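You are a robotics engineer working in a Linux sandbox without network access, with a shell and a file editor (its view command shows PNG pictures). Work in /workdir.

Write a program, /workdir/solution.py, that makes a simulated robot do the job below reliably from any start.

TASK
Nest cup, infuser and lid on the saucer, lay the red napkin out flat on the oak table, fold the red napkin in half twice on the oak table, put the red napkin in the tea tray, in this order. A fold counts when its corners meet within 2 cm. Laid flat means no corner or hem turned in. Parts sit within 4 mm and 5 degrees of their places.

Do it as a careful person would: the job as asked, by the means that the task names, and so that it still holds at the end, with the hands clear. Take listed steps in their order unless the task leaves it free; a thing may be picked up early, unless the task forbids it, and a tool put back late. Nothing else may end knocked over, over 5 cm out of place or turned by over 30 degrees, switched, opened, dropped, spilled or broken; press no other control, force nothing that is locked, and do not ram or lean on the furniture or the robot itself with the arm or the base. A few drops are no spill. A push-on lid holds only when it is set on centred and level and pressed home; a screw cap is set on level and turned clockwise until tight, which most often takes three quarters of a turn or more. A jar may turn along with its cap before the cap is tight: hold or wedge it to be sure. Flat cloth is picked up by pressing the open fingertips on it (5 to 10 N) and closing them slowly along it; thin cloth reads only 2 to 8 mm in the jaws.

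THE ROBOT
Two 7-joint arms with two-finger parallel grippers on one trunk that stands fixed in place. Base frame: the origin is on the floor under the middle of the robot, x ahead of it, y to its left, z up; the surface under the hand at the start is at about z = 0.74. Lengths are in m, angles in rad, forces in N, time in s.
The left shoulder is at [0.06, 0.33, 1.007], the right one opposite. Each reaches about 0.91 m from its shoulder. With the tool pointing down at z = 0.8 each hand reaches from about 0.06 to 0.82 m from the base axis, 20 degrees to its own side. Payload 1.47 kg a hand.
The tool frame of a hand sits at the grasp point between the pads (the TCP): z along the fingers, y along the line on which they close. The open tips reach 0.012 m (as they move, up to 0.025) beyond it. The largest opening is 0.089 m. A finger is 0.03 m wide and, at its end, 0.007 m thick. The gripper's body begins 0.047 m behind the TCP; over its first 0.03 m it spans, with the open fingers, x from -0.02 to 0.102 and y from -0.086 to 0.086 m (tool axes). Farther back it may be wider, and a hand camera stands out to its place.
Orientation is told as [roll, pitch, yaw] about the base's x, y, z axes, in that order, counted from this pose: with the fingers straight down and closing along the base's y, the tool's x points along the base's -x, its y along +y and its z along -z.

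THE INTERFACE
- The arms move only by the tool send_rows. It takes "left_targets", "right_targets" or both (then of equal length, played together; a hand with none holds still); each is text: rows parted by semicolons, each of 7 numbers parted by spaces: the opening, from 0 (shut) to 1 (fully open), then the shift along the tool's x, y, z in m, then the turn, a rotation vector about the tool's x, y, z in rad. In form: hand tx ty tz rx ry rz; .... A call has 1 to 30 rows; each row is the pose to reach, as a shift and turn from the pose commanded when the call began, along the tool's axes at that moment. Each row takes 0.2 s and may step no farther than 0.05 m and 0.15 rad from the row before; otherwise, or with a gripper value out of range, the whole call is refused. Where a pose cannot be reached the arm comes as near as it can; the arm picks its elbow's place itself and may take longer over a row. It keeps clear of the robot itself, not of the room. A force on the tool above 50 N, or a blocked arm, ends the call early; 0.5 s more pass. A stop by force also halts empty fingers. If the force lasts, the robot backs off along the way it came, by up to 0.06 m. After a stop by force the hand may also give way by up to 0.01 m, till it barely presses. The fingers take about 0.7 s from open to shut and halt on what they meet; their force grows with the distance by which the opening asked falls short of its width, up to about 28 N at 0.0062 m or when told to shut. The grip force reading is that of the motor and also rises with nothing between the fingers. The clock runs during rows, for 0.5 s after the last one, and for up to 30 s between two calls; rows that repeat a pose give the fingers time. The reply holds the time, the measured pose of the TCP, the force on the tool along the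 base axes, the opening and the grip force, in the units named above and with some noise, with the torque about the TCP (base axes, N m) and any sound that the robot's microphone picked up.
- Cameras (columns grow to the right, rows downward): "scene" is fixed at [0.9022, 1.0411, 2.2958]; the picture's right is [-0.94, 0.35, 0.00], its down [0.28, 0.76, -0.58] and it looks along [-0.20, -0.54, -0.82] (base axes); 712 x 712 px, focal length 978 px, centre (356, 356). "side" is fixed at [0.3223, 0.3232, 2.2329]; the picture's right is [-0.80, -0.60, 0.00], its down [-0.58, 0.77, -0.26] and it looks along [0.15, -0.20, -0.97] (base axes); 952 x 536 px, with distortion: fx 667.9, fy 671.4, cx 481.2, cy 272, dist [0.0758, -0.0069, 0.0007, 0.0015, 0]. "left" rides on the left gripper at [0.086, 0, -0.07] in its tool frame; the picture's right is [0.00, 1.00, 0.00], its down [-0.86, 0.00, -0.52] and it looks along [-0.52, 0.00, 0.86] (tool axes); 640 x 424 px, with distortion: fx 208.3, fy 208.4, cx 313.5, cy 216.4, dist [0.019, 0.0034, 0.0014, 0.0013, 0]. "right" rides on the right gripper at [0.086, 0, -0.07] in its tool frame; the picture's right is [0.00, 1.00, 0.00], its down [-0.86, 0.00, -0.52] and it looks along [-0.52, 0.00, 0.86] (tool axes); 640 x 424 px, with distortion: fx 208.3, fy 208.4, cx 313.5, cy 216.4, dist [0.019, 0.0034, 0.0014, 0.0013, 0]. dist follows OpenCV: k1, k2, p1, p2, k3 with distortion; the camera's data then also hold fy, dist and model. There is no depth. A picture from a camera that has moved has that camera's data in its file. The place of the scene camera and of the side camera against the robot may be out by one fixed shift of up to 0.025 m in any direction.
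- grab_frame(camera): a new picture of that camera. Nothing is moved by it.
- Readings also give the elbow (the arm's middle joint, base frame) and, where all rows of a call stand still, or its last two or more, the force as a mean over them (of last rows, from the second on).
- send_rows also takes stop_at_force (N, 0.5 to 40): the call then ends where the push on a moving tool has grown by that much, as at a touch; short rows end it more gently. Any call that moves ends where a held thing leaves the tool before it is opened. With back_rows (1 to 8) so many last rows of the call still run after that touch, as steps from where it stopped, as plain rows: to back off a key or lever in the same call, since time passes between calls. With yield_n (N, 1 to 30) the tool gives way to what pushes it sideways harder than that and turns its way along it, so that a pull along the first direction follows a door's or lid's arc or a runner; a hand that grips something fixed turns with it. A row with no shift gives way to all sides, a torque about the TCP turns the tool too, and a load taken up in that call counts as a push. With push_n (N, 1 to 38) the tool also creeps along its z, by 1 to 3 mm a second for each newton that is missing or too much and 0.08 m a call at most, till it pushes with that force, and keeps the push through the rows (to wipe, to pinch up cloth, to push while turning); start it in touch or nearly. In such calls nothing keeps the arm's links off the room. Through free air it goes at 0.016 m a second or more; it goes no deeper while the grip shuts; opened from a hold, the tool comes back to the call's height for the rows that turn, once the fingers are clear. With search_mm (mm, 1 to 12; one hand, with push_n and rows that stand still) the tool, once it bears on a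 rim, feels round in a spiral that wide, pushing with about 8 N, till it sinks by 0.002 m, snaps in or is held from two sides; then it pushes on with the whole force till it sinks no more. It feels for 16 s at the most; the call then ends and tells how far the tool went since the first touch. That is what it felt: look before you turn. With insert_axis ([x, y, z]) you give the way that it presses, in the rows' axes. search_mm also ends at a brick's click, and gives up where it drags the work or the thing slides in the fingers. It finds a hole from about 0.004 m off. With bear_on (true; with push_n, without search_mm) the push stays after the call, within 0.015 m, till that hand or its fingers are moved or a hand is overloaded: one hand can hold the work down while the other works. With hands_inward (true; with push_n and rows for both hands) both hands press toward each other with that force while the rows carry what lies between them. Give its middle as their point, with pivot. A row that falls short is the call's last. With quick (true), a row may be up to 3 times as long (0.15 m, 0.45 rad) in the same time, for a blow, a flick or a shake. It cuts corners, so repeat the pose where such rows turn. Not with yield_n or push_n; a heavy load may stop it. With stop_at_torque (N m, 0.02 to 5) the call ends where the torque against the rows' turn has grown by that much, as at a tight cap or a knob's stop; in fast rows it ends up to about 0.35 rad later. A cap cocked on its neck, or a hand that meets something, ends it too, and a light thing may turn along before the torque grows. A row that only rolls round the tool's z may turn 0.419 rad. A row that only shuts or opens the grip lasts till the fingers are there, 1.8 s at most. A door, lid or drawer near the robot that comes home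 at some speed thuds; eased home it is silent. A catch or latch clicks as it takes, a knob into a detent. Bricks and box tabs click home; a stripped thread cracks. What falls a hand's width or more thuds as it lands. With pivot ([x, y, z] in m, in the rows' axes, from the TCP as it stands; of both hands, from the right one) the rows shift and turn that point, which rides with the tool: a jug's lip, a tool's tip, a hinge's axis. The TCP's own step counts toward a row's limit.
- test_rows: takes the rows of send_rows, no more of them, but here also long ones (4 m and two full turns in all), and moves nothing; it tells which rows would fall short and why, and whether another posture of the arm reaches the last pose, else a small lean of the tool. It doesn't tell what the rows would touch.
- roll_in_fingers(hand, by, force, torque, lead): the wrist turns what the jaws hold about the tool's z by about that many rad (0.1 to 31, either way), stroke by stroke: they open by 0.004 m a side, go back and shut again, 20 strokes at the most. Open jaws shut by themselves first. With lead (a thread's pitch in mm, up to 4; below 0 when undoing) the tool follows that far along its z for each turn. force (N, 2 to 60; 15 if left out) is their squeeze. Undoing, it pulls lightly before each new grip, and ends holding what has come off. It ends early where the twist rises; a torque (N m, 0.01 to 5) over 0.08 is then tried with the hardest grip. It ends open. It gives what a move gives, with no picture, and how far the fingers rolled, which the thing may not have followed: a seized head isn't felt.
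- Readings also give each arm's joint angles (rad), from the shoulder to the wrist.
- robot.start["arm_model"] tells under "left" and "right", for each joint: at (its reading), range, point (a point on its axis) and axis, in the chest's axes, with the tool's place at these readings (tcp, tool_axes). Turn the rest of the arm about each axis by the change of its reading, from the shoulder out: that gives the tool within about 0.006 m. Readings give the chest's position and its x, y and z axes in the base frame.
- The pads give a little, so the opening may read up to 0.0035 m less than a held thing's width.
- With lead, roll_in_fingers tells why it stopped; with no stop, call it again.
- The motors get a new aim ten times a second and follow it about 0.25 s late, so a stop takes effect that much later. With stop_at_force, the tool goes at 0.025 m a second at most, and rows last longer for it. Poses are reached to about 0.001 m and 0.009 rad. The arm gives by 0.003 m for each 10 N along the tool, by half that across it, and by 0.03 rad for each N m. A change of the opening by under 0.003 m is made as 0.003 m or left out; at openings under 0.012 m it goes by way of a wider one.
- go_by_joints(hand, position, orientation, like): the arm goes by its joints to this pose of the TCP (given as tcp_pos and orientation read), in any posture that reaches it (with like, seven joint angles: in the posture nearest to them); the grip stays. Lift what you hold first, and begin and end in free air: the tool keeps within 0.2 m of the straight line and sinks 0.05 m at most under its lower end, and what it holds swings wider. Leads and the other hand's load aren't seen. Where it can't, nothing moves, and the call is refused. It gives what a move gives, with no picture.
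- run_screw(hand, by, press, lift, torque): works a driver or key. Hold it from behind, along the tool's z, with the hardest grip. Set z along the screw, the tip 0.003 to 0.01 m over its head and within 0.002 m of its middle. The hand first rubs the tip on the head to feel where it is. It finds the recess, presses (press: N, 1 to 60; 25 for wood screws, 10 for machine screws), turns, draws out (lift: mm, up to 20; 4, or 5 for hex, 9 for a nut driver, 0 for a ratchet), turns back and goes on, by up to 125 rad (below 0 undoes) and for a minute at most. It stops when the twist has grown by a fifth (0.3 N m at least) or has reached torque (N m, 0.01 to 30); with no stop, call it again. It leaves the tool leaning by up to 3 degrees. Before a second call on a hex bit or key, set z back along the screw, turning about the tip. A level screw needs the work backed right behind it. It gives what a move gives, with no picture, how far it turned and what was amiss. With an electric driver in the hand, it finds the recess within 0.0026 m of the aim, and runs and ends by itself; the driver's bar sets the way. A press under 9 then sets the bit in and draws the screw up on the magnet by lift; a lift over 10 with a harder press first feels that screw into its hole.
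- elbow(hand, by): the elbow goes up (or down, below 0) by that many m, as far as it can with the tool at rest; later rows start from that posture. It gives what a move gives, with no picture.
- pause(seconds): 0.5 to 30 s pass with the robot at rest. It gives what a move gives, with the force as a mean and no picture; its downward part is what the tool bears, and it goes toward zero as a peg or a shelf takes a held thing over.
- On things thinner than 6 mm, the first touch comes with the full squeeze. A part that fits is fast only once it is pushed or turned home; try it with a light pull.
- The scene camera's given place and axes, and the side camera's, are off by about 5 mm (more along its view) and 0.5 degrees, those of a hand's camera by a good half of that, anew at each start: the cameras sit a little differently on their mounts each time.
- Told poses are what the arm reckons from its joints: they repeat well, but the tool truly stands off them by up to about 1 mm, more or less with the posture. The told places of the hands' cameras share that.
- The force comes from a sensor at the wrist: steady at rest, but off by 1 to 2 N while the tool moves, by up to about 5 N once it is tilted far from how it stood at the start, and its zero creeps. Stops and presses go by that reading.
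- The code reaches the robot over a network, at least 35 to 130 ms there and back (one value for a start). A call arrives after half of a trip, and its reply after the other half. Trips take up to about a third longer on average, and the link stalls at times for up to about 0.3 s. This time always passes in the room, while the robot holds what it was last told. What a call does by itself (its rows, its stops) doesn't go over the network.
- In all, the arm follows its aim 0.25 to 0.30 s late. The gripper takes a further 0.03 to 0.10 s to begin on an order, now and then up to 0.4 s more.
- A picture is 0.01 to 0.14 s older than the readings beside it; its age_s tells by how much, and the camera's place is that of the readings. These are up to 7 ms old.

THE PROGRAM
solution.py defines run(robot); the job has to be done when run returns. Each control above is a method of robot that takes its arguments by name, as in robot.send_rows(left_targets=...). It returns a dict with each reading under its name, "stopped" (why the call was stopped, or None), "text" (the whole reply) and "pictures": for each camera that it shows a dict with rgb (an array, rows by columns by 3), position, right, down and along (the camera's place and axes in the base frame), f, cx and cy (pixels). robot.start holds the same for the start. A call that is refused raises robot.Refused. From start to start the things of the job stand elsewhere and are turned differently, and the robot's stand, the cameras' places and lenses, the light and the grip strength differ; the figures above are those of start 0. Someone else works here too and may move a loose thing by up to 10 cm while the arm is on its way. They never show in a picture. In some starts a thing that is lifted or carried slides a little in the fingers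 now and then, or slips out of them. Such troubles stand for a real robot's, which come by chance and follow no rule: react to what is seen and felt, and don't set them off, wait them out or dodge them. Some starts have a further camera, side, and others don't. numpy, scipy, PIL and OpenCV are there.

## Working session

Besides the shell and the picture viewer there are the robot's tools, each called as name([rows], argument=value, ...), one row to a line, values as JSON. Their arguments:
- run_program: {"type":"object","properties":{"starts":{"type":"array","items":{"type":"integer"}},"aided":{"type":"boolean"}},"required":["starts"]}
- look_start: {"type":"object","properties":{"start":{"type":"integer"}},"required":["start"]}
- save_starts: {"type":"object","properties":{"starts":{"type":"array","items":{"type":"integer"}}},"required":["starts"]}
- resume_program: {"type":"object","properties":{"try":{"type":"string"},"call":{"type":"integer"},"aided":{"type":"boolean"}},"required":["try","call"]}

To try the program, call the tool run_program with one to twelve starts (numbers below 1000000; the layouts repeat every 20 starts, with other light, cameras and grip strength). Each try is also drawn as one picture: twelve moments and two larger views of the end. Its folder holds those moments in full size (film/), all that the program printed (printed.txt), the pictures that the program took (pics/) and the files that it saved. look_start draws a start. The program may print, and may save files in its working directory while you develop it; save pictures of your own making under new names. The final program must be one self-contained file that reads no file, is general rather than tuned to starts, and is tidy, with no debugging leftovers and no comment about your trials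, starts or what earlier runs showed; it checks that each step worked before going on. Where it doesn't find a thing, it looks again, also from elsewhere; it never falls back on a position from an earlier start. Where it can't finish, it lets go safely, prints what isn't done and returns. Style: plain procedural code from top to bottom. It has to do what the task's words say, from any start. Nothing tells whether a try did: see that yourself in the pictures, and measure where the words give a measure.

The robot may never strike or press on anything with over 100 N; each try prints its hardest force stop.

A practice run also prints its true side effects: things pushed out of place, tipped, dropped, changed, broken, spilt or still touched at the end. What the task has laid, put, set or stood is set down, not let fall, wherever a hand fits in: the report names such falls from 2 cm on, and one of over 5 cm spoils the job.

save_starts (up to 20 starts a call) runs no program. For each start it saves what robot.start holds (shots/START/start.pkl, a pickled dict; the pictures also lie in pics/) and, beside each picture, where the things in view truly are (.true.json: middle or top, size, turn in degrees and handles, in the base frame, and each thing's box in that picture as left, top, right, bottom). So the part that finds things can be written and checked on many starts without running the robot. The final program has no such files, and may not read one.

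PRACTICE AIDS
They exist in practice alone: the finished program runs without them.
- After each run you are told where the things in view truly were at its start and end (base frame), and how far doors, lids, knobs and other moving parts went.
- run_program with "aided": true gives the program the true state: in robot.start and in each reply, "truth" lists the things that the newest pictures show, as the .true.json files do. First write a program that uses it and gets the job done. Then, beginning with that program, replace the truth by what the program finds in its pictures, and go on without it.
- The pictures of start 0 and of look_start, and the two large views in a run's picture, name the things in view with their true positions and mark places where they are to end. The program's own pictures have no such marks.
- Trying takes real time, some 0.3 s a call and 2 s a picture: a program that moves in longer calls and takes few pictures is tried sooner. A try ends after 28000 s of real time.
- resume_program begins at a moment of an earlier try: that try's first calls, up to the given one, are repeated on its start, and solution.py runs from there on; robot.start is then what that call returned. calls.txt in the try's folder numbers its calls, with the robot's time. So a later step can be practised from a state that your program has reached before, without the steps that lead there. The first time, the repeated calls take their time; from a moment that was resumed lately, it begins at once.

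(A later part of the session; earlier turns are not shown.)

```bash
cd /workdir; cat src/60_cloth.py src/70_fold.py; cat exp/k5.py exp/su16.py
```

```text
# ---------------------------------------------------------------- handling cloth

# Balls (x, y, z in tool axes, radius) that cover a hand and its wrist.
HAND_BALLS = np.array([[0, 0, 0, 0.03], [0, 0.05, -0.07, 0.04], [0, -0.05, -0.07, 0.04], [0.075, 0, -0.075, 0.04],
                       [0, 0, -0.13, 0.06], [0, 0, -0.2, 0.06], [0, 0, -0.27, 0.08]])
HOVER = np.array([0.035, 0.0, 0.08])
PINCH = 0.4
SKIM = 0.033


def in_reach(hand, p, R, margin=0.0):
    """Whether the arm is long enough for a pose."""
    arm = p - 0.247 * R[:, 2] - at(SHOULDER[hand], 1.007)
    axial = arm @ R[:, 2]
    return np.hypot(np.sqrt(arm @ arm - axial ** 2) - 0.076, axial) < 0.635 - margin


def wrist_turn(hand, xy, yaw):
    """How far a hand with this yaw is turned from the middle of its wrist's range."""
    return wrap(yaw - np.pi - heading(xy[:2] - SHOULDER[hand]))


def balls(p, R):
    return np.c_[p + HAND_BALLS[:, :3] @ R.T, HAND_BALLS[:, 3]]


def room(a, b):
    return (np.linalg.norm(a[:, None, :3] - b[:, :3], axis=-1) - a[:, None, 3] - b[:, 3]).min()


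def tea_room(p, R):
    return room(balls(p, R), np.array([[*S['stack'], z, r] for z, r in ((0.76, 0.045), (0.80, 0.035), (0.83, 0.035))]))


def tray_room(xy):
    """How far a place is outside the tray's rim."""
    d = np.asarray(xy[:2]) - S['tray']
    over = np.abs([d @ S['tray way'], d @ (S['tray way'][::-1] * [-1, 1])]) - TRAY_SIZE / 2
    return np.linalg.norm(np.maximum(over, 0)) + min(over.max(), 0)


def tips_at(hand, tip, yaw, tilt=0.0):
    """The pose with the low edge of the shut fingertips at a place, leaning outward if the reach needs it."""
    out = unit(heading(tip[:2] - SHOULDER[hand]))
    for lean in np.arange(0, 1.3, 0.02):
        R = tool(yaw, unit(yaw) * tilt + out * lean)
        p = tip - R @ [0.014 * np.sign(tilt), 0, TIP]
        if in_reach(hand, p, R, 0.008):
            break
    return p + 0.01 * np.sin(lean) * UP, R


def fingertips(hand):
    return pos(hand) + axes(hand) @ [0.014 * np.sign(S['tilt'][hand]), 0, TIP]


def yaw_of(hand):
    R = axes(hand)
    return heading([R[1, 1] - R[0, 0], -R[0, 1] - R[1, 0]])


def lead(ways, step=0.025, **options):
    """Takes the shut fingertips through places (x, y, z, yaw). True if the hands got there with what they hold."""
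    poses = {}
    for hand, way in ways.items():
        way = np.array([[*fingertips(hand), yaw_of(hand)], *way])
        way[:, 3] = [wrist_turn(hand, w, w[3]) for w in way]
        fine = np.concatenate([np.linspace(a, b, 3)[1:] for a, b in zip(way, way[1:])])
        poses[hand] = [tips_at(hand, w[:3], w[3] + np.pi + heading(w[:2] - SHOULDER[hand]), S['tilt'][hand]) for w in fine]
    return travel(poses, step=step, **options)


def stands(hand, xy, yaw, tilt):
    """Whether a hand can put its fingertips on the table there. Its pose, or None."""
    R = tool(yaw, unit(yaw) * tilt)
    p = at(xy, TABLE) - R @ [0.014 * np.sign(tilt), 0, TIP]
    if abs(wrist_turn(hand, xy, yaw)) < 2.5 and in_reach(hand, p + 0.02 * UP, R, 0.004):
        if tea_room(p, R) > 0.01 and tea_room(p - R @ HOVER, R) > 0 and abs(tray_room(xy) + 0.006) > 0.045:
            return p, R


def pinches(hand, xy, ridge, cost=0.0, goal=None, turn=0.0):
    """The ways in which a hand can pinch up a ridge at xy, and, if given, set it down turned at goal."""
    ways = []
    for yaw in heading(ridge) + np.array([0, np.pi]):
        for tilt in (0, -0.2, -0.35, 0.2, -0.5, 0.35, -0.65):
            pose = stands(hand, xy, yaw, tilt)
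            if pose:
                twist = abs(wrist_turn(hand, xy, yaw))
                misfit = goal is not None and not (stands(hand, goal, yaw + turn, tilt) and abs(wrist_turn(hand, xy, yaw) + turn) < 3.1)
                ways.append({'cost': cost + 0.5 * abs(tilt) + 0.08 * twist + 0.6 * misfit, 'pose': pose, 'xy': xy, 'yaw': yaw, 'tilt': tilt})
    return ways


def keep_apart(left, right):
    """Whether the hands, and the arms as seen from above, keep clear of each other at two poses."""
    arms = [np.linspace(SHOULDER[hand], (p - 0.247 * R[:, 2])[:2], 12) for hand, (p, R) in zip(HANDS, (left, right))]
    return (np.linalg.norm(arms[0][:, None] - arms[1], axis=-1).min() > 0.13
            and all(room(*(balls(p - R @ back, R) for p, R in (left, right))) > 0.02 for back in (HOVER, 0 * HOVER)))


def pinch_pair(left, right):
    """The best two of the hands' pinches that keep clear of each other, or None."""
    pairs = sorted(((a, b) for a in left for b in right), key=lambda pair: pair[0]['cost'] + pair[1]['cost'])
    return next(({'left': a, 'right': b} for a, b in pairs if keep_apart(a['pose'], b['pose'])), None)


def holds(hand):
    return gap(hand) > 0.001


def hover(hand, grasp):
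    """Brings the hand over a pinch, with the place in its camera's view."""
    p, R = grasp['pose']
    p = p - R @ HOVER
    if pos(hand)[2] > 0.9:
        go(hand, *tips_at(hand, at(p, 0.91), grasp['yaw'], grasp['tilt']))
    S['tilt'][hand] = grasp['tilt']
    return move(hand, p, R=R, opening=PINCH)


def pinch(poses, opening=PINCH, push=7):
    """Presses the open fingertips on the cloth and shuts them slowly. True if every hand holds cloth."""
    rise = (tip_reach(opening) - TIP + 0.003) * UP
    travel({hand: [(p + rise + 0.03 * UP, R), (p + rise, R)] for hand, (p, R) in poses.items()}, step=0.02, opening=opening)
    play({hand: [(pos(hand), axes(hand), opening)] * 5 for hand in poses}, push_n=push)
    openings = list(np.linspace(opening, 0.1, round((opening - 0.1) / 0.06) + 1)) + [0, 0]
    play({hand: [(pos(hand), axes(hand), g) for g in openings] for hand in poses}, push_n=push)
    travel({hand: [(pos(hand) + 0.012 * UP, axes(hand))] for hand in poses}, step=0.006)
    log('   pinched', [gap(h) for h in poses])  # dbg
    return all(holds(hand) for hand in poses)


def lift_off(hands):
    """Takes the open hands up from the cloth."""
    lead({hand: [(*fingertips(hand)[:2], z, yaw_of(hand)) for z in (fingertips(hand)[2] + 0.02, max(fingertips(hand)[2] + 0.03, 0.9))]
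          for hand in hands}, step=0.04)


def unpinch(hands):
    """Opens the hands on the table under a light push, so that the fingers draw their ridges out flat again."""
    floor = lambda xy: TRAY_FLOOR if tray_room(xy) < 0 else TABLE
    lead({hand: [(*fingertips(hand)[:2], floor(fingertips(hand)) + 0.003, yaw_of(hand))] for hand in hands}, step=0.01)
    rows = {}
    for hand in hands:
        held = S['held'].pop(hand, {})
        width = held.get('opening', PINCH) + 0.08
        openings = np.r_[[0] * 4, np.linspace(0.08, width, round(width / 0.06))]
        spreads = np.clip(openings / width - 0.3, 0, 1) * 0.004 * (len(hands) == 2)
        flap, end = (held.get(key, 0) * at(unit(heading(axes(hand)[:, k])), 0) for key, k in (('flap', 1), ('end', 0)))
        rows[hand] = [(pos(hand) + flap * g * WIDEST / 2 + end * s, axes(hand), g) for g, s in zip(openings, spreads)]
        if 'kind' in held:
            S['released'].append(((fingertips(hand) + flap * 0.05)[:2], held['kind']))
    snap(hands, 'down')  # dbg
    play(rows, push_n=6)
    snap(hands, 'open')  # dbg
    lift_off(hands)


def put_down():
    """Lays whatever the hands hold on the table, drawn out, and lets go."""
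    for hand in HANDS:
        if S['opening'][hand] < 0.05 and not holds(hand):
            S['held'].pop(hand, None)
            grip([hand], PINCH)
            lift_off([hand])
            park(hand)
    hands = [hand for hand in HANDS if S['opening'][hand] < 0.05]
    if len(hands) == 1 and fingertips(hands[0])[2] > 0.85:
        lay_in_line(hands[0])
    if hands:
        unpinch(hands)


def skim(hand, goal, yaw):
    """Lowers the hand straight down and draws the cloth along the table for the last bit, which keeps its hem out."""
    lead({hand: [(*fingertips(hand)[:2], TABLE + 0.006, yaw), (*goal, TABLE + 0.005, yaw)]}, step=0.008)


def lay_in_line(hand):
    """Lets the napkin hang from one hand and lays it out at full length, toward the robot's right."""
    far, near = np.array([0.70, S['lane'] + 0.07]), np.array([0.35, S['lane'] - 0.1])
    yaw = np.pi + heading(near - SHOULDER[hand]) + np.clip(wrist_turn(hand, fingertips(hand), yaw_of(hand)), -1.5, 1.5)
    lead({hand: [(*fingertips(hand)[:2], 1.0, yaw_of(hand)), (*far, 1.17, yaw)]}, step=0.04, hold=2)
    if lead({hand: [(*(near + SKIM * unit(heading(far - near))), TABLE + 0.04, yaw)]}, step=0.03):
        skim(hand, near, yaw)
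    S['napkin'] = (far + near) / 2


def look_at_napkin():
    """Maps the whole napkin from above, with the left hand's camera."""
    park('right')
    middle, height = S.get('napkin', np.array([0.58, S['lane']])), 0.44
    for attempt in range(7):
        R = tool(np.pi, (0.22, 0))
        p = at(middle, TABLE + height) - R @ [0.086, 0, -0.07]
        while not in_reach('left', p, R):
            p[:2] -= 0.01 * unit(heading(p[:2] - SHOULDER['left']))
        go('left', p, R)
        view = map_cloth(look('left'), middle, 0.36)
        if view is None:
            middle = np.array([(0.45, 0.68)[attempt % 2], (S['edge'] - 0.2, 0.0, -0.15)[attempt // 2 % 3]])
            continue
        middle = S['napkin'] = (view['outline'].min(0) + view['outline'].max(0)) / 2
        if view['whole'] or attempt > 2:
            view['tips'] = find_tips(view)
            for xy, kind in S['released']:
                tip = min(view['tips'], key=lambda t: np.linalg.norm(t['at'] - xy), default=None)
                if tip and np.linalg.norm(tip['at'] - xy) < 0.04 and tip['match'] < TRUE_CORNER:
                    tip.update(kind=kind, known=True)
            show(view)  # dbg
            return view
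        height = 0.50
    raise Failed('the napkin is not found')


def pinch_tips(tips, grasps):
    """Pinches tips of the napkin, after a close look that they are still there."""
    aims = {}
    S['tried'] += [tip['at'] for tip in tips.values()]
    for hand, tip in tips.items():
        if not hover(hand, grasps[hand]):
            return False
        view = map_cloth(look(hand), tip['at'], 0.12)
        near = [t for t in find_tips(view) if np.linalg.norm(t['at'] - tip['at']) < 0.025] if view else []
        seen = max(near, key=lambda t: t['match'] - 10 * np.linalg.norm(t['at'] - tip['at']), default=tip)
        log('   close look', hand, len(near), (seen['at'] - tip['at']) * 1000, '%.2f %.2f' % (tip['match'], seen['match']))  # dbg
        if not near and (view is None or tip['match'] > TRUE_CORNER or sample(view, 'mask', grasps[hand]['xy'][None])[0] < 0.5):
            return False
        p, R = grasps[hand]['pose']
        aims[hand] = (p + at(seen['at'] - tip['at'], 0), R)
    S['held'] = {hand: dict(grasps[hand], kind=tip['kind']) if is_corner(tip) else grasps[hand] for hand, tip in tips.items()}
    S['released'] = []
    if not pinch(aims):
        return False
    S['tried'] = []
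    return True


def is_corner(tip):
    return tip['match'] > TRUE_CORNER or 'known' in tip


# ---------------------------------------------------------------- folding the napkin and putting it away

WIDE_PINCH = 0.85


def pinch_flat(view, grasps, opening):
    """Pinches the mapped napkin, after a close look that it is still there. True if every hand holds it."""
    aims = {}
    for hand, grasp in grasps.items():
        shift = shift_between(view, map_cloth(look(hand), grasp['xy'], 0.2), grasp['xy']) if hover(hand, grasp) else None
        if shift is None:
            return False
        aims[hand] = (grasp['pose'][0] + at(shift, 0), grasp['pose'][1])
    S['held'] = {hand: dict(grasp, opening=opening) for hand, grasp in grasps.items()}
    S['released'] = []
    return pinch(aims, opening)


def lay_double(grasps, ys, turn):
    """Lifts the napkin so that both halves hang down, and draws them together over the table's edge."""
    yaws = {hand: grasp['yaw'] + turn for hand, grasp in grasps.items()}
    places = lambda *steps: {hand: [(x, ys[hand], z, yaws[hand]) for x, z in steps] for hand in grasps}
    for hand in grasps:
        S['held'][hand]['flap'] = np.sign(tool(yaws[hand])[0, 1])
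    if (lead({hand: [(*fingertips(hand)[:2], 0.92, grasp['yaw'])] for hand, grasp in grasps.items()})
            and lead(places((0.19, 0.93)), hold=2) and lead(places((0.19, 0.85), (0.28, 0.825), (0.44, 0.776)))):
        lead(places((0.44, TABLE + 0.006), (0.47, TABLE + 0.005)), step=0.008)
    S['napkin'] = np.array([0.42, np.mean(list(ys.values()))])


def first_fold(view, corners):
    """Folds the flat napkin between the middles of its left and right hems."""
    ends = {'left': corners[[2, 3]].mean(0), 'right': corners[[0, 1]].mean(0)}
    across = unit(heading(ends['left'] - ends['right']))
    grasps = pinch_pair(*(pinches(hand, ends[hand] - OUTWARD[hand] * 0.015 * across, across) for hand in HANDS))
    if grasps and pinch_flat(view, grasps, PINCH):
        lay_double(grasps, {hand: S['lane'] + OUTWARD[hand] * 0.151 for hand in HANDS}, np.pi / 2 - heading(across))
    put_down()


def second_fold(view):
    """Folds the strip across its middle, with a pinch wide enough for both layers."""
    middle, along, _ = oblong(view)
    ridge = along[::-1] * [-1, 1]
    y = max(S['tray side'] + 0.13, 0.0)
    ways = [dict(way, turn=turn, cost=way['cost'] + 0.1 * abs(turn))
            for turn in wrap(np.pi / 2 - heading(ridge) + np.array([0, np.pi]))
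            for way in pinches('left', middle, ridge, 0.0, np.array([0.47, y]), turn)]
    grasp = min(ways, key=lambda way: way['cost'], default=None)
    if grasp and pinch_flat(view, {'left': grasp}, WIDE_PINCH):
        lay_double({'left': grasp}, {'left': y}, grasp['turn'])
    put_down()


def carry_to_tray(view):
    """Lifts the folded napkin by all four layers at its last fold and lays it in the free part of the tray."""
    middle, along, size = oblong(view)
    outward = max((unit(heading(along) + k * np.pi / 2) for k in range(4)), key=lambda way: way[0])
    inset = S.get('inset', 0.042)
    spot = middle + (size[0 if abs(outward @ along) > 0.7 else 1] / 2 - inset) * outward
    free = -S['tray way'] * np.sign((S['stack'] - S['tray']) @ S['tray way'])
    ways = []
    for hand in HANDS:
        for way in (unit(heading(free) + k * np.pi / 2) for k in range(4)):
            for place in (S['tray'] + d * free for d in (0.07, 0.04, 0.10)):
                turn = wrap(heading(way) - heading(outward))
                ways += [dict(grasp, hand=hand, way=way, place=place, turn=turn)
                         for grasp in pinches(hand, spot, outward[::-1] * [-1, 1], 0.05 * abs(turn), place + 0.02 * way, turn)]
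    grasp = min(ways, key=lambda way: way['cost'])
    hand, way, place, yaw = grasp['hand'], grasp['way'], grasp['place'], grasp['yaw'] + grasp['turn']
    log('   carry', hand, way, place, round(grasp['cost'], 2), grasp['yaw'], grasp['tilt'], grasp['turn'])  # dbg
    park('left' if hand == 'right' else 'right')
    grasp['flap'] = np.sign(outward @ grasp['pose'][1][:2, 1])
    places = lambda *steps: {hand: [(*(place + s * way), TRAY_FLOOR + z, yaw) for s, z in steps]}
    if pinch_flat(view, {hand: grasp}, S.get('op', WIDE_PINCH)):
        snap([hand], 'pinch')  # dbg
        if lead({hand: [(*spot, 1.0, grasp['yaw'])]}) and lead(places((-0.11, 0.25), (-0.11, 0.13)), hold=2):
            log('hang', pairs(tc()))  # dbg
            if lead(places((-0.10, 0.10), (-0.06, 0.075), (-0.01, 0.036))):
                lead(places((-0.01, 0.008), (0.015, 0.007)), step=0.008)
        S['napkin'] = place
    put_down()
def fold1(view, corners, variant):
    ends = {'left': corners[[2, 3]].mean(0), 'right': corners[[0, 1]].mean(0)}
    across = unit(heading(ends['left'] - ends['right']))
    grasps = pinch_pair(*([w for w in pinches(hand, ends[hand] - OUTWARD[hand] * 0.015 * across, across) if np.sin(w['yaw']) < 0] for hand in HANDS))
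    log([(g['yaw'], g['tilt']) for g in grasps.values()])
    assert pinch_flat(view, grasps, PINCH)
    yr = S['tray side'] + 0.04
    def places(*steps):
        return {hand: [(*(np.array([x, yr + dy]) + (hand == 'left') * 0.302 * unit(np.radians(90 - a))), z, -np.pi / 2 - np.radians(a)) for x, dy, a, z in steps] for hand in HANDS}
    for hand in HANDS: S['held'][hand]['flap'] = np.sign(tool(-np.pi / 2)[0, 1])
    lead({hand: [(*fingertips(hand)[:2], 0.92, grasp['yaw'])] for hand, grasp in grasps.items()})
    if variant == 2:
        lead(places((0.19, 0, 0, 0.93)), hold=2)
        lead(places((0.19, 0, 0, 0.85), (0.27, 0, 5, 0.83), (0.33, 0.02, 25, 0.81), (0.35, 0.035, 50, 0.79), (0.352, 0.035, 75, 0.776)))
        log(pairs(tc()))
        lead(places((0.352, 0.03, 75, 0.746), (0.36, 0.0, 75, 0.745)), step=0.008)
    put_down()
def job(robot):
    S['napkin'] = np.array([0.47, 0.34])
    view = look_at_napkin()
    fold1(view, flat_corners(view), 2)
    S['napkin'] = np.array([0.47, 0.3])
    view = look_at_napkin(); c = tc(); log(oblong(view), pairs(c), c.ravel())
def resume(robot):
    setup(robot, 0.542, 0.347, [0.529, 0.049], [0.487, -0.103, 75.0]); S['tray side'] = 0.1525
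    S['shift'] = {h: np.array(v) for h, v in SH.items()}
def pairs(c):
    d = np.linalg.norm(c[:, None] - c, axis=-1)
    return np.round(1000 * np.sort(d[np.triu_indices(4, 1)]))
def run(robot):
    resume(robot); guarded(job, robot)
SH = {'right': [-0.00189, -0.00084, 0.00044], 'left': [0.00115, 0.00199, -1e-05]}
```

```bash
cd /workdir; cat src/20_cam.py src/25_survey.py src/35_see_cloth.py src/50_survey.py
```

```text
# ---------------------------------------------------------------- cameras

def project(pic, pts):
    """Pixels of points given in the base frame, and their depth."""
    d = np.asarray(pts, float) - pic['position']
    z = d @ pic['along']
    zs = np.maximum(z, 1e-3)
    x, y = d @ pic['right'] / zs, d @ pic['down'] / zs
    k1, k2, p1, p2, k3 = pic.get('dist', np.zeros(5))
    r2 = np.minimum(x * x + y * y, 9.0)
    k = 1 + r2 * (k1 + r2 * (k2 + r2 * k3))
    u = (x * k + 2 * p1 * x * y + p2 * (r2 + 2 * x * x)) * pic['f'] + pic['cx']
    v = (y * k + p1 * (r2 + 2 * y * y) + 2 * p2 * x * y) * pic.get('fy', pic['f']) + pic['cy']
    return np.stack([u, v], -1), z


def topview(pic, corner, size, res, z, image=None):
    """The picture as a map of the level plane at z: rows run along x, columns along y."""
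    X, Y = np.meshgrid(corner[0] + res * np.arange(size[0]), corner[1] + res * np.arange(size[1]), indexing='ij')
    uv, depth = project(pic, np.stack([X, Y, np.full_like(X, z)], -1))
    uv = uv.astype(np.float32)
    uv[depth < 0.01] = -10
    return cv2.remap(pic['rgb'] if image is None else image, uv[..., 0], uv[..., 1], cv2.INTER_LINEAR)
# ---------------------------------------------------------------- seeing the table and the tray

def find_tray(pic):
    """The tray, a dark rectangle on the light table: its middle, its long direction and how well it shows."""
    res, corner = 0.005, np.array([0.10, -0.85])
    top = topview(pic, corner, (190, 250), res, TRAY_FLOOR + 0.01)[..., 0].astype(np.float32)
    seen = cv2.erode(np.uint8(top > 0), np.ones((7, 7)))
    light = cv2.GaussianBlur(np.log(top + 10), (0, 0), 1.2)
    rise = [cv2.Sobel(light, cv2.CV_32F, *order) / 8 * seen for order in ((0, 1), (1, 0))]
    i, j = np.mgrid[-56:57, -56:57] * res
    best = (0.0, None, 0.0)
    for angle in np.radians(np.arange(0, 180, 1.5)):
        score = 0
        for way, (length, width) in ((unit(angle), TRAY_SIZE), (unit(angle + np.pi / 2), TRAY_SIZE[::-1])):
            u, v = i * way[0] + j * way[1], j * way[0] - i * way[1]
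            k = np.sign(u) * np.exp(-0.5 * ((np.abs(u) - length / 2) / 0.004) ** 2) * (np.abs(v) < width / 2 - 0.015)
            slope = np.tanh((rise[0] * way[0] + rise[1] * way[1]) / 0.12)
            score = score + cv2.filter2D(np.float32(slope), -1, np.float32(k / np.abs(k).sum() / 2))
        if score.max() > best[0]:
            best = (score.max(), corner + res * np.array(np.unravel_index(score.argmax(), score.shape)), angle)
    return best[1], best[2], best[0]


def find_left_edge(pic):
    """y of the table's left edge: the first change of colour that runs all along the table. None if there is none."""
    res, corner = 0.002, np.array([0.42, 0.24])
    top = cv2.GaussianBlur(topview(pic, corner, (180, 230), res, TABLE).astype(np.float32), (0, 0), 1)
    change = np.abs(top[:, 4:] - top[:, :-4]).sum(-1) / (top[:, :-4].sum(-1) + 30)
    line = np.percentile(change, 40, axis=0)
    if line.max() < 0.10:
        return None
    first = np.argmax(line > 0.10)
    return corner[1] + res * (first + line[first:first + 4].argmax() + 2)
# ---------------------------------------------------------------- seeing the napkin

RES = 0.001
PERIOD = 0.0298
SLIVER = 0.0035
TRUE_CORNER = 0.8


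def disc(radius):
    n = 2 * int(round(radius / RES)) + 1
    return cv2.getStructuringElement(cv2.MORPH_ELLIPSE, (n, n))


def local_mean(values, where, width):
    small = lambda image: cv2.GaussianBlur(cv2.resize(np.float32(image), None, fx=0.125, fy=0.125, interpolation=cv2.INTER_AREA), (0, 0), width / RES / 8)
    mean = (small(values * where) + 1e-4 * np.median(values[where])) / (small(where) + 1e-4)
    return cv2.resize(mean, values.shape[::-1])


def map_cloth(pic, middle, reach, z=TABLE + 0.001):
    """A map of the table round middle with the napkin's outline, or None if the napkin is not there."""
    n = int(2 * reach / RES) // 8 * 8
    corner = np.asarray(middle[:2]) - reach
    free = np.zeros(pic['rgb'].shape[:2], np.uint8)
    free[2:int(pic['cy']) + 28, 2:-2] = 1
    seen = topview(pic, corner, (n, n), RES, z, free) > 0
    top = cv2.GaussianBlur(topview(pic, corner, (n, n), RES, z).astype(np.float32), (0, 0), 1) + 8
    redness, yellowness = np.log(top[..., 0] / top[..., 1]), np.log(top[..., 1] / top[..., 2])
    table = seen & (corner[1] + RES * np.arange(n) < S['edge'] + 0.004)
    if table.sum() < 5000:
        return None
    dye = redness - yellowness
    plain, strongest = np.percentile(dye[table], [10, 99.7])
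    red = cv2.morphologyEx(np.uint8(table & (dye > plain + np.clip(0.65 * (strongest - plain), 0.42, 0.65))), cv2.MORPH_OPEN, disc(0.002))
    count, label, stats, _ = cv2.connectedComponentsWithStats(cv2.dilate(red, disc(0.02)))
    if red.sum() < 300:
        return None
    red &= label == 1 + stats[1:, cv2.CC_STAT_AREA].argmax()
    away = cv2.distanceTransform(1 - red, cv2.DIST_L2, 3) * RES
    core = cv2.morphologyEx(red, cv2.MORPH_CLOSE, disc(0.012)) > 0
    ring, pale = table & (away > 0.03) & (away < 0.08), core & (away > 0.003)
    if ring.sum() < 300 or pale.sum() < 100:
        return None
    low, high = local_mean(yellowness, pale, 0.05), local_mean(yellowness, ring, 0.03)
    cover = np.clip(np.maximum((high - yellowness) / np.maximum(high - low, 0.08),
                               (dye - local_mean(dye, ring, 0.03)) / 1.0), 0, 1) * table * (away < 0.032)
    mask = cv2.morphologyEx(np.uint8((cover > 0.5) | (cv2.erode(np.uint8(core), disc(0.003)) > 0)), cv2.MORPH_OPEN, disc(0.002))
    outline = max(cv2.findContours(mask, cv2.RETR_EXTERNAL, cv2.CHAIN_APPROX_NONE)[0], key=cv2.contourArea)
    mask = cv2.drawContours(mask * 0, [outline], 0, 1, -1)
    outline = corner + RES * outline[:, 0, ::-1]
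    if np.sum(outline[:, 0] * np.roll(outline[:, 1], -1) - outline[:, 1] * np.roll(outline[:, 0], -1)) < 0:
        outline = outline[::-1]
    return {'corner': corner, 'mask': np.float32(mask), 'seen': np.float32(seen), 'outline': outline, 'red': np.clip(redness, -1, 1.5),
            'area': mask.sum() * RES ** 2, 'middle': corner + RES * np.argwhere(mask).mean(0),
            'whole': bool(seen[cv2.dilate(mask, disc(0.006)) > 0].all()), 'top': top}


def sample(view, layer, pts):
    ij = np.float32((pts - view['corner']) / RES).reshape(-1, pts.shape[-2], 2)
    return cv2.remap(view[layer], ij[..., 1], ij[..., 0], cv2.INTER_LINEAR).reshape(pts.shape[:-1])


def fit_corner(view, tip, inward):
    """Fits a corner of the napkin, hems and checks, near a tip of the outline: place, way in, kind and match."""
    steps = np.arange(0.0015, 0.046, 0.003)
    u, v = (g.ravel() for g in np.meshgrid(steps, steps))
    weight = np.exp(-(u + v) / 0.05)
    stripe = lambda t: np.tanh(2 * np.sin(2 * np.pi * (t - SLIVER) / PERIOD))
    patterns = np.array([(a * stripe(u) + 1.6) * (b * stripe(v) + 1.6) for a, b in ((1, 1), (1, -1), (-1, -1), (-1, 1))])
    patterns -= np.average(patterns, 1, weight)[:, None]
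    patterns *= weight / np.sqrt((patterns ** 2) @ weight)[:, None]
    rim = np.arange(0.004, 0.036, 0.004)
    inner = np.array([np.r_[rim, rim * 0 + 0.0035], np.r_[rim * 0 + 0.0035, rim]])
    outer = np.array([np.r_[rim - 0.004, rim * 0 - 0.004, -0.003], np.r_[rim * 0 - 0.004, rim - 0.004, -0.003]])
    shifts = np.stack(np.meshgrid(*[np.arange(-0.0075, 0.008, 0.0015)] * 2), -1).reshape(-1, 1, 2)
    best = {'match': -1}
    for way in heading(inward) + np.radians(np.arange(-24, 25, 4)):
        hems = np.array([unit(way - np.pi / 4), unit(way + np.pi / 4)])
        red = sample(view, 'red', tip + shifts + np.c_[u, v] @ hems)
        red -= np.average(red, 1, weight)[:, None]
        likeness = red @ patterns.T / np.sqrt((red ** 2) @ weight + 1e-3)[:, None]
        shape = sample(view, 'mask', tip + shifts + inner.T @ hems).mean(1) - sample(view, 'mask', tip + shifts + outer.T @ hems).mean(1)
        match = likeness * np.clip(shape, 0, 1)[:, None]
        i, kind = np.unravel_index(match.argmax(), match.shape)
        if match[i, kind] > best['match']:
            best = {'at': tip + shifts[i, 0], 'in': unit(way), 'kind': int(kind), 'match': float(match[i, kind])}
    return best


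def weave(view, xy):
    """The direction of the checks round a place, up to quarter turns."""
    steps = np.arange(-0.021, 0.022, 0.002)
    pts = xy + np.stack(np.meshgrid(steps, steps, indexing='ij'), -1)
    gx, gy = np.gradient(sample(view, 'red', pts))
    slope = (gx + 1j * gy) * cv2.erode(sample(view, 'mask', pts), np.ones((5, 5)))
    return np.angle((slope ** 4 / (np.abs(slope) ** 2 + 1e-6)).sum()) / 4


def find_tips(view):
    """The tips of the outline. A tip's match is high where it is a true corner that lies flat."""
    outline = view['outline']
    length = np.r_[0, np.cumsum(np.linalg.norm(np.diff(outline, axis=0, append=outline[:1]), axis=1))]
    along = np.arange(0, length[-1], 0.002)
    pts = np.stack([np.interp(along, length[:-1], outline[:, k], period=length[-1]) for k in (0, 1)], -1)
    ahead, behind = (sum(np.roll(pts, -side * k, 0) - pts for k in range(4, 16)) for side in (1, -1))
    angle = (heading(behind.T) - heading(ahead.T)) % (2 * np.pi)
    tips = []
    for i in np.argsort(angle):
        if angle[i] > 2.4 or len(tips) > 11:
            break
        near = np.arange(i - 8, i + 9) % len(pts)
        if angle[i] <= angle[near].min() and sample(view, 'seen', pts[i] + 0.006 * unit(np.arange(6)).T).min() > 0.5:
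            inward = unit(heading(ahead[i]) + angle[i] / 2)
            tip = fit_corner(view, pts[i], inward)
            if tip['match'] < TRUE_CORNER:
                tip.update({'at': pts[i], 'in': inward})
            if all(np.linalg.norm(tip['at'] - other['at']) > 0.012 for other in tips):
                tips.append(dict(tip, angle=angle[i], weave=weave(view, pts[i] + 0.03 * inward)))
    return tips



def oblong(view):
    """The least rectangle round the napkin: its middle, the way of its long side, and its size."""
    middle, size, angle = cv2.minAreaRect(np.float32(view['outline']))
    return np.array(middle), unit(np.radians(angle) + (size[0] < size[1]) * np.pi / 2), np.sort(size)[::-1]


def shift_between(view, close, xy):
    """How far a close map shows the checks round xy from where an earlier map has them. None if the napkin has moved."""
    if close is None:
        return None
    grid = lambda reach, step: np.stack(np.meshgrid(*[np.arange(-reach, reach + step / 2, step)] * 2), -1).reshape(-1, 2)
    patch = xy + grid(0.05, 0.0025)
    patch = patch[(sample(view, 'mask', patch) > 0.5) & (sample(close, 'seen', patch) > 0.5)]
    shifts = grid(0.009, 0.001)
    if len(patch) < 100:
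        return None
    likeness = np.corrcoef(sample(view, 'red', patch), sample(close, 'red', patch + shifts[:, None]))[0, 1:]
    shift = shifts[np.nan_to_num(likeness).argmax()]
    around = xy + grid(0.18, 0.004)
    around = around[sample(close, 'seen', around + shift) > 0.5]
    before, now = sample(view, 'mask', around), sample(close, 'mask', around + shift)
    log('   shift', shift * 1000, 'likeness %.2f overlap %.2f' % (likeness.max(), np.minimum(before, now).sum() / np.maximum(before, now).sum()))  # dbg
    if likeness.max() > 0.6 and np.minimum(before, now).sum() > 0.85 * np.maximum(before, now).sum():
        return shift
# ---------------------------------------------------------------- looking round

PARK = {'left': np.array([0.42, 0.46, 1.10]), 'right': np.array([0.45, -0.36, 1.10])}
TRAY_VIEWS = [(0.58, -0.25, 1.10), (0.60, -0.08, 1.06), (0.60, -0.42, 1.06), (0.45, -0.25, 1.06)]


def go(hand, p, R):
    """Goes to a pose through free air, by the joints if it is far or turned much."""
    turn = Rotation.from_matrix(axes(hand).T @ R).magnitude()
    if (turn > 0.8 or np.linalg.norm(p - pos(hand)) > 0.25) and min(p[2], pos(hand)[2]) > 0.9 and jump(hand, p, R):
        return True
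    return move(hand, p, R=R)


def park(hand):
    if pos(hand)[2] < 0.95:
        move(hand, at(pos(hand), 0.96))
    jump(hand, PARK[hand], tool()) or move(hand, PARK[hand], R=tool())


def calibrate(hand, poses):
    """Measures where the hand's camera truly sits, from its own fingertips in front of the light table."""
    brightest = 0
    for p, R in poses:
        go(hand, p, R)
        pic = look(hand)
        brightest = np.maximum(brightest, pic['rgb'])
        shift = camera_shift(dict(pic, rgb=brightest), pos(hand), axes(hand))
        log('shift', hand, shift)  # dbg
        if shift is not None:
            S['shift'][hand] = shift
            return


def survey():
    """Finds the tray and the free strip of table beside it."""
    grip(HANDS, 1.0)
    if pos('right')[1] < -0.4:
        move('right', PARK['right'])
    park('left')
    calibrate('right', [(np.array([x, y, 0.98]), tool(np.pi / 2)) for x, y in ((0.58, 0.02), (0.62, 0.04), (0.55, 0.0))])
    for view in TRAY_VIEWS:
        go('right', np.array(view), tool())
        middle, angle, score = find_tray(look('right'))
        if score > 0.5:
            break
    else:
        raise Failed('the tea tray is not found')
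    S['tray'], S['tray way'] = middle, unit(angle)
    for x, y in ((0.60, 0.36), (0.62, 0.48), (0.58, 0.28)):
        go('left', np.array([x, y, 1.08]), tool())
        S['edge'] = find_left_edge(look('left'))
        if S['edge']:
            break
    else:
        raise Failed("the table's edge is not found")
    calibrate('left', [(np.array([x, S['edge'] - dy, 0.91]), tool()) for x, dy in ((0.52, 0.2), (0.6, 0.19), (0.55, 0.23))])
    park('left')
    log('tray', middle, np.degrees(angle), score, 'edge', S['edge'])  # dbg
```

```bash
cd /workdir; cat src/65_flatten.py src/90_run.py src/dbg.py exp/n2.py; cat tools/b.sh tools/lg.sh tools/su.py; tail -3 runs/073_start16/calls.txt
```

```text
# ---------------------------------------------------------------- laying the napkin flat

NEAR_HEM = 0.30
INSET, FLAP = 0.013, 0.034
OUTWARD = {'left': 1, 'right': -1}
# Strokes (x, z) of the hands. Drawn over the table's near edge, a hem that is turned under comes out again.
OVER_THE_EDGE = [(0.19, 1.08), (0.19, 0.94), (0.30, 0.91), (0.50, 0.795)]
TOWARD_THE_ROBOT = [(0.71, 1.08), (0.70, 1.04), (0.62, 1.005), (0.43, 0.80)]


def choose_lane():
    """y of the middle of the free strip of table on which the napkin is worked."""
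    way = S['tray way']
    sides = np.linspace(-0.5, 0.5, 21)
    tray = np.array([S['tray'] + a * TRAY_SIZE[0] * way + b * TRAY_SIZE[1] * np.array([-way[1], way[0]]) for a in sides for b in sides])
    S['tray side'] = tray[tray[:, 0] < 0.72, 1].max()
    S['lane'] = min(max(0.1, S['tray side'] + 0.25), (S['tray side'] + S['edge']) / 2)


def flat_corners(view):
    """The napkin's corners (near right, far right, far left, near left) if it lies flat, else None."""
    tips = sorted(view['tips'], key=lambda t: -t['match'])[:4]
    if len(tips) < 4 or tips[3]['match'] < 0.65:
        return None
    tips.sort(key=lambda t: heading(t['at'] - view['middle']))
    corners = np.array([t['at'] for t in tips])
    sides = np.roll(corners, -1, 0) - corners
    lengths = np.linalg.norm(sides, axis=1)
    out = np.max([(view['outline'] - c) @ [s[1], -s[0]] / n for c, s, n in zip(corners, sides, lengths)], axis=0)
    log('   flat?', lengths, 'area %.4f' % view['area'], 'out %.4f %.4f' % (out.min(), out.max()), [round(t['match'], 2) for t in tips])  # dbg
    if lengths.min() > SIDE - 0.011 and out.min() > -0.011 and view['area'] > 0.975 * SIDE ** 2 and min(t['match'] for t in tips) > 0.75:
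        return corners


def tip_worth(tip):
    failures = sum(np.linalg.norm(tip['at'] - xy) < 0.02 for xy in S['tried'])
    return tip['match'] + is_corner(tip) + 0.3 * max(0.0, 1.9 - tip['angle']) - 0.8 * failures


def neighbours(a, b):
    """Whether two tips are true corners with one hem between them: their checks then differ."""
    return is_corner(a) and is_corner(b) and (a['kind'] - b['kind']) % 2 == 1


def tip_pinches(hand, tip, toward, goal=None, then=None):
    """The ways to pinch a tip. The cloth rises best along its weave; the ridge should point toward the other hand."""
    if tip['match'] > TRUE_CORNER:
        u, v = sorted((unit(heading(tip['in']) + s * np.pi / 4) for s in (-1, 1)), key=lambda hem: -(hem @ toward))
        options = [(INSET * u + FLAP * v, u, -v, 0.0, INSET), (FLAP * u + INSET * v, v, -u, 0.6, FLAP + 0.017)]
    else:
        u = unit(heading(tip['in']) + np.clip(wrap(heading(toward) - heading(tip['in'])), -0.8, 0.8))
        options = [(0.028 * tip['in'], unit(tip['weave'] + k * np.pi / 2), -tip['in'], 0.2, 0.035) for k in (0, 1)]
        options += [(0.026 * tip['in'], tip['in'], np.zeros(2), 0.0 if tip['angle'] < 1.1 else 0.5, 0.03)]
    turn = 0.0 if then is None else wrap(heading(then) - heading(u))
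    return [dict(way, turn=turn, inset=inset, flap=np.sign(flap @ way['pose'][1][:2, 1]), end=np.sign(-offset @ way['pose'][1][:2, 0]))
            for offset, ridge, flap, cost, inset in options for way in pinches(hand, tip['at'] + offset, ridge, cost, goal, turn)]


def stroke_of(view, left, right):
    """The way along x in which the hands lead the napkin with its face up, and the x at which they end."""
    across = left['at'] - right['at']
    if (view['middle'] - right['at']) @ [across[1], -across[0]] > 0:
        return -1, NEAR_HEM + 0.035
    return 1, NEAR_HEM + SIDE - 0.045


def choose_tips(view):
    """The two tips that are best to lift the napkin by, and the pinches for them (None if out of reach)."""
    options = []
    heap = view['area'] < 0.8 * SIDE ** 2
    tips = sorted(view['tips'], key=tip_worth)[-6:]
    for a in tips:
        for b in tips:
            apart = a['at'] - b['at']
            diagonal = heap and is_corner(a) and is_corner(b) and not neighbours(a, b)
            if (0.12 if heap else 0.24) < np.linalg.norm(apart) < SIDE + 0.012 and apart[1] > -0.3 * abs(apart[0]) and not diagonal:
                way, end = stroke_of(view, a, b)
                grasps = pinch_pair(*(tip_pinches(hand, tip, -side * apart, np.array([end, S['lane'] + side * 0.15]), [0, -side])
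                                      for hand, tip, side in (('left', a, 1), ('right', b, -1))))
                worth = tip_worth(a) + tip_worth(b) + min(np.linalg.norm(apart), 0.3)
                if heap:
                    worth += neighbours(a, b) * (3 if grasps else 1) + 0.5 * apart[1]
                else:
                    worth += 3 * way - 2.5 * (apart[1] > abs(apart[0])) * S['unturned']
                if grasps:
                    worth += 0.6 - 0.5 * (grasps['left']['cost'] + grasps['right']['cost'])
                if grasps or (view['area'] < 0.45 * SIDE ** 2 and b['at'][0] > 0.5):
                    options.append((worth, a, b, grasps))
    if not options:
        return None, tips[-1], None
    left, right, grasps = max(options, key=lambda option: option[0])[1:]
    apart = left['at'] - right['at']
    S['unturned'] = not heap and apart[1] > abs(apart[0])
    return left, right, grasps


def drag(tip):
    """The left hand draws the napkin by a tip to where the right hand reaches it."""
    goal = np.array([0.38, S['lane'] - 0.11])
    ways = [way for side in (-1, 1) for way in tip_pinches('left', tip, unit(heading(tip['in']) + side * 0.7))]
    grasp = min(ways, key=lambda way: way['cost'], default=None)
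    if grasp is None:
        raise Failed('the napkin is out of reach')
    if pinch_tips({'left': tip}, {'left': grasp}):
        start = fingertips('left')[:2]
        if np.linalg.norm(start - goal) > 0.2:
            turn = wrap(heading(start - goal) - heading(tip['in']))
            yaw = np.pi + heading(goal - SHOULDER['left']) + np.clip(wrist_turn('left', goal, grasp['yaw']) + turn, -2.4, 2.4)
            lead({'left': [(*start, TABLE + 0.05, grasp['yaw']), (*(goal + SKIM * unit(heading(start - goal))), TABLE + 0.04, yaw)]})
            skim('left', goal, yaw)
            S['napkin'] = goal + [0.14, 0.11]
        else:
            lay_in_line('left')
    put_down()


def spread_and_lay(view, left, right, grasps):
    """Lifts the napkin by two tips, draws them apart and lays it down in one long stroke."""
    if not pinch_tips({'left': left, 'right': right}, grasps):
        return put_down()
    way, end = stroke_of(view, left, right)
    yaws = {}
    for hand, grasp in grasps.items():
        spot = np.array([0.5, S['lane'] + OUTWARD[hand] * 0.15])
        yaws[hand] = np.pi + heading(spot - SHOULDER[hand]) + np.clip(wrist_turn(hand, spot, grasp['yaw']) + grasp['turn'], -2.5, 2.5)
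    places = lambda half, *steps: {hand: [(x, S['lane'] + OUTWARD[hand] * half, z, yaws[hand]) for x, z in steps] for hand in HANDS}
    half = np.linalg.norm(fingertips('left') - fingertips('right')) / 2
    full = (SIDE - grasps['left']['inset'] - grasps['right']['inset']) / 2 - 0.001
    if half > full - 0.006 or (neighbours(left, right) and view['area'] < 0.8 * SIDE ** 2):
        half = full = max(full, min(half, 0.152))
    log('   lay', 'way', way, 'half %.3f' % half, [(round(wrap(g['yaw']), 1), g['tilt'], round(g['turn'], 1), round(g['inset'], 3)) for g in grasps.values()])  # dbg
    if not (lead({hand: [(*fingertips(hand)[:2], 0.9, grasps[hand]['yaw'])] for hand in HANDS}, step=0.04)
            and lead(places(half, (0.44, 1.09)), step=0.04)):
        return put_down()
    if half < full:
        half = full if lead(places(full, (0.44, 1.09)), step=0.002, stop_at_force=2) else (fingertips('left') - fingertips('right'))[1] / 2 - 0.005
        log('   taut %.3f' % (2 * half), gap('left'), gap('right'))  # dbg
    stroke = OVER_THE_EDGE if way > 0 else TOWARD_THE_ROBOT
    if all(holds(hand) for hand in HANDS) and lead(places(half, (0.44, 1.09), stroke[0]), step=0.03, hold=3):
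        snap(HANDS, 'hang')  # dbg
        if lead(places(half, *stroke[1:], (end - way * 0.03, TABLE + 0.036))):
            lead(places(half, (end - way * SKIM, TABLE + 0.005), (end, TABLE + 0.004)), step=0.008)
    S['napkin'] = np.array([0.48, S['lane']])
    put_down()


def lay_flat():
    """Lifts and lays the napkin till it lies flat. Its corners."""
    for _ in range(S.get('rounds', 14)):
        view = look_at_napkin()
        corners = flat_corners(view)
        if corners is not None:
            return corners
        left, right, grasps = choose_tips(view)
        log('pair' if grasps else 'drag', *[(t['at'], round(t['match'], 2), int(t['kind'])) for t in (left, right) if t])  # dbg
        if grasps:
            spread_and_lay(view, left, right, grasps)
        else:
            drag(right)
    raise Failed('the napkin does not lie flat')

# ---------------------------------------------------------------- the job

def begin(robot):
    S.update(robot=robot, reply=robot.start, opening={}, shift={}, tilt={}, held={}, released=[], tried=[], unturned=False)
    for hand in HANDS:
        S['opening'][hand] = min(1.0, gap(hand) / WIDEST)
        S['shift'][hand] = np.zeros(3)
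        S['tilt'][hand] = 0.0

import time, pickle
T0 = time.time()
np.set_printoptions(precision=4, suppress=True, linewidth=220)
def log(*a):
    with open('log.txt', 'a') as f:
        print('%6.1f %4.0f' % (S['reply']['time'], time.time() - T0), *a, file=f)
def save(hand, pic):
    S['n'] = S.get('n', 0) + 1
    with open('shots.txt', 'a') as f:
        print(S['n'], hand, S['reply']['time'], *S['shift'][hand], file=f)
def truth(name, cam='scene'):
    for t in S['robot'].grab_frame(camera=cam).get('truth', []):
        if name in t['name'] and 'centre' in t: return t
def true_log(name, cam, tag=''):
    if 'truth' not in S['robot'].start: return
    t = truth(name, cam)
    if t: log('   TRUE', tag, name, {k: v for k, v in t.items() if k in ('centre', 'tilt', 'foot_top_z', 'own_corners', 'lies_open', 'top_z')})
    return t

def show(v, text=''):
    t = true_log('napkin', 'scene')
    im = np.uint8(np.clip(v['top'] - 8, 0, 255))[::-1, ::-1].copy(); n = im.shape[0]
    P = lambda p: (int(round(n - 1 - (p[1] - v['corner'][1]) / RES)), int(round(n - 1 - (p[0] - v['corner'][0]) / RES)))
    for p in v['outline'][::3]: im[P(p)[1], P(p)[0]] = (0, 0, 255)
    for p in (t['own_corners'] if t else ()): cv2.circle(im, P(p), 6, (0, 255, 255), 2)
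    for k in v.get('tips', ()):
        cv2.line(im, P(k['at']), P(k['at'] + 0.02 * k['in']), (0, 255, 0) if k['match'] > 0.75 else (255, 0, 255) if 'known' in k else (0, 0, 0), 2)
        q = P(k['at'] - 0.018 * k['in']); cv2.putText(im, '%d' % (k['match'] * 100), (q[0] - 12, q[1] + 5), 0, 0.6, (0, 0, 0), 2)
    c = P((v['outline'].min(0) + v['outline'].max(0)) / 2); h = 220
    im = np.pad(im, ((h, h), (h, h), (0, 0)))[c[1]:c[1] + 2 * h, c[0]:c[0] + 2 * h].copy()
    S['v'] = S.get('v', 0) + 1
    cv2.putText(im, '%d t%.0f A%.2f %s %s' % (S['v'], S['reply']['time'], v['area'] / SIDE ** 2, t and t['lies_open'], text), (3, 432), 0, 0.7, (255, 255, 255), 2)
    cv2.imwrite('v%02d.jpg' % S['v'], im[:, :, ::-1])
import os
def ticket(name):
    for k in range(100):
        try:
            os.mkdir('/tmp/tk_%s_%d' % (name, k)); return k
        except FileExistsError: pass
def setup(robot, edge=0.54, lane=0.25, stack=(0.49, -0.45), tray=(0.481, -0.357, 23)):
    begin(robot); S.update(edge=edge, lane=lane, stack=np.array(stack), tray=np.array(tray[:2])); S['tray way'] = unit(np.radians(tray[2]))
    for h in HANDS:
        if gap(h) < 0.012: S['opening'][h] = 0.0
def tc(cam='scene'):
    return np.array(truth('napkin', cam)['own_corners'])

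import traceback
def guarded(f, *a):
    try:
        return f(*a)
    except Failed as e:
        print('FAILED', e); log('FAILED', e)
    except Exception as e:
        print('CRASH', repr(e)[:100]); log(traceback.format_exc())

FILM = []
def snap(hands, tag):
    if not S.get('snap'): return
    for hand in hands:
        pic = S['robot'].grab_frame(camera=hand)['pictures'][hand]
        u, v = project(pic, (pos(hand) + axes(hand) @ [0.014, 0, TIP])[None])[0][0].astype(int)
        im = pic['rgb'][v - 60:v + 35, u - 70:u + 70, ::-1].copy()
        cv2.putText(im, '%s %s %.0f' % (hand[0], tag, S['reply']['time']), (2, 10), 0, 0.35, (255, 255, 255), 1)
        FILM.append(im); cv2.imwrite('f%03d_%s.png' % (len(FILM), tag), im)
def job(robot):
    begin(robot)
    S['rounds'] = 8
    survey()
    S['stack'] = find_in_tray('saucer')
    choose_lane()
    log('lane', S['lane'], S['tray side'], S['edge'], S['stack'], S['tray'], np.degrees(heading(S['tray way'])))
    lay_flat(); log('FLAT')
def run(robot):
    guarded(job, robot)
#!/bin/bash
# build: all of src plus the given experiment files
cd /workdir; tools/mk.sh src/[0-9]*.py src/dbg.py "$@"
#!/bin/bash
# lg.sh RUN [exclude-regex] : compact logs
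cd /workdir; for d in $(ls -d runs/$1_start* | sort -t t -k3 -n); do echo "== ${d##*_}"; grep -vE "TRUE|shift (left|right)|tray|find |${2:-zzzz}" $d/log.txt | sed -E 's/stopped in row [0-9]+ //; s/np.float64//g; s/array//g; s/ +/ /g; s/[()]//g' | cut -c1-${3:-130}; done
# su.py RUN : writes exp/su.py with the survey results of that run
import sys,re,numpy as np
d='/workdir/runs/'+sys.argv[1]
l=[x for x in open(d+'/log.txt') if ' lane ' in x][0].split('lane')[1]
v=[float(x) for x in re.findall(r'-?\d+\.?\d*',l)]
sh={}
for x in open(d+'/shots.txt'):
    x=x.split(); sh[x[1]]=[round(float(k),5) for k in x[3:6]]
open('/workdir/exp/su.py','w').write('''def resume(robot):
    setup(robot, %r, %r, %r, %r); S['tray side'] = %r
    S['shift'] = {h: np.array(v) for h, v in %r.items()}
def pairs(c):
    d = np.linalg.norm(c[:, None] - c, axis=-1)
    return np.round(1000 * np.sort(d[np.triu_indices(4, 1)]))
def run(robot):
    resume(robot); guarded(job, robot)
''' % (v[2], round(v[0],4), v[3:5], v[5:8], v[1], sh))
121 207.4 s grab_frame
122 207.6 s grab_frame
123 207.7 s grab_frame
```

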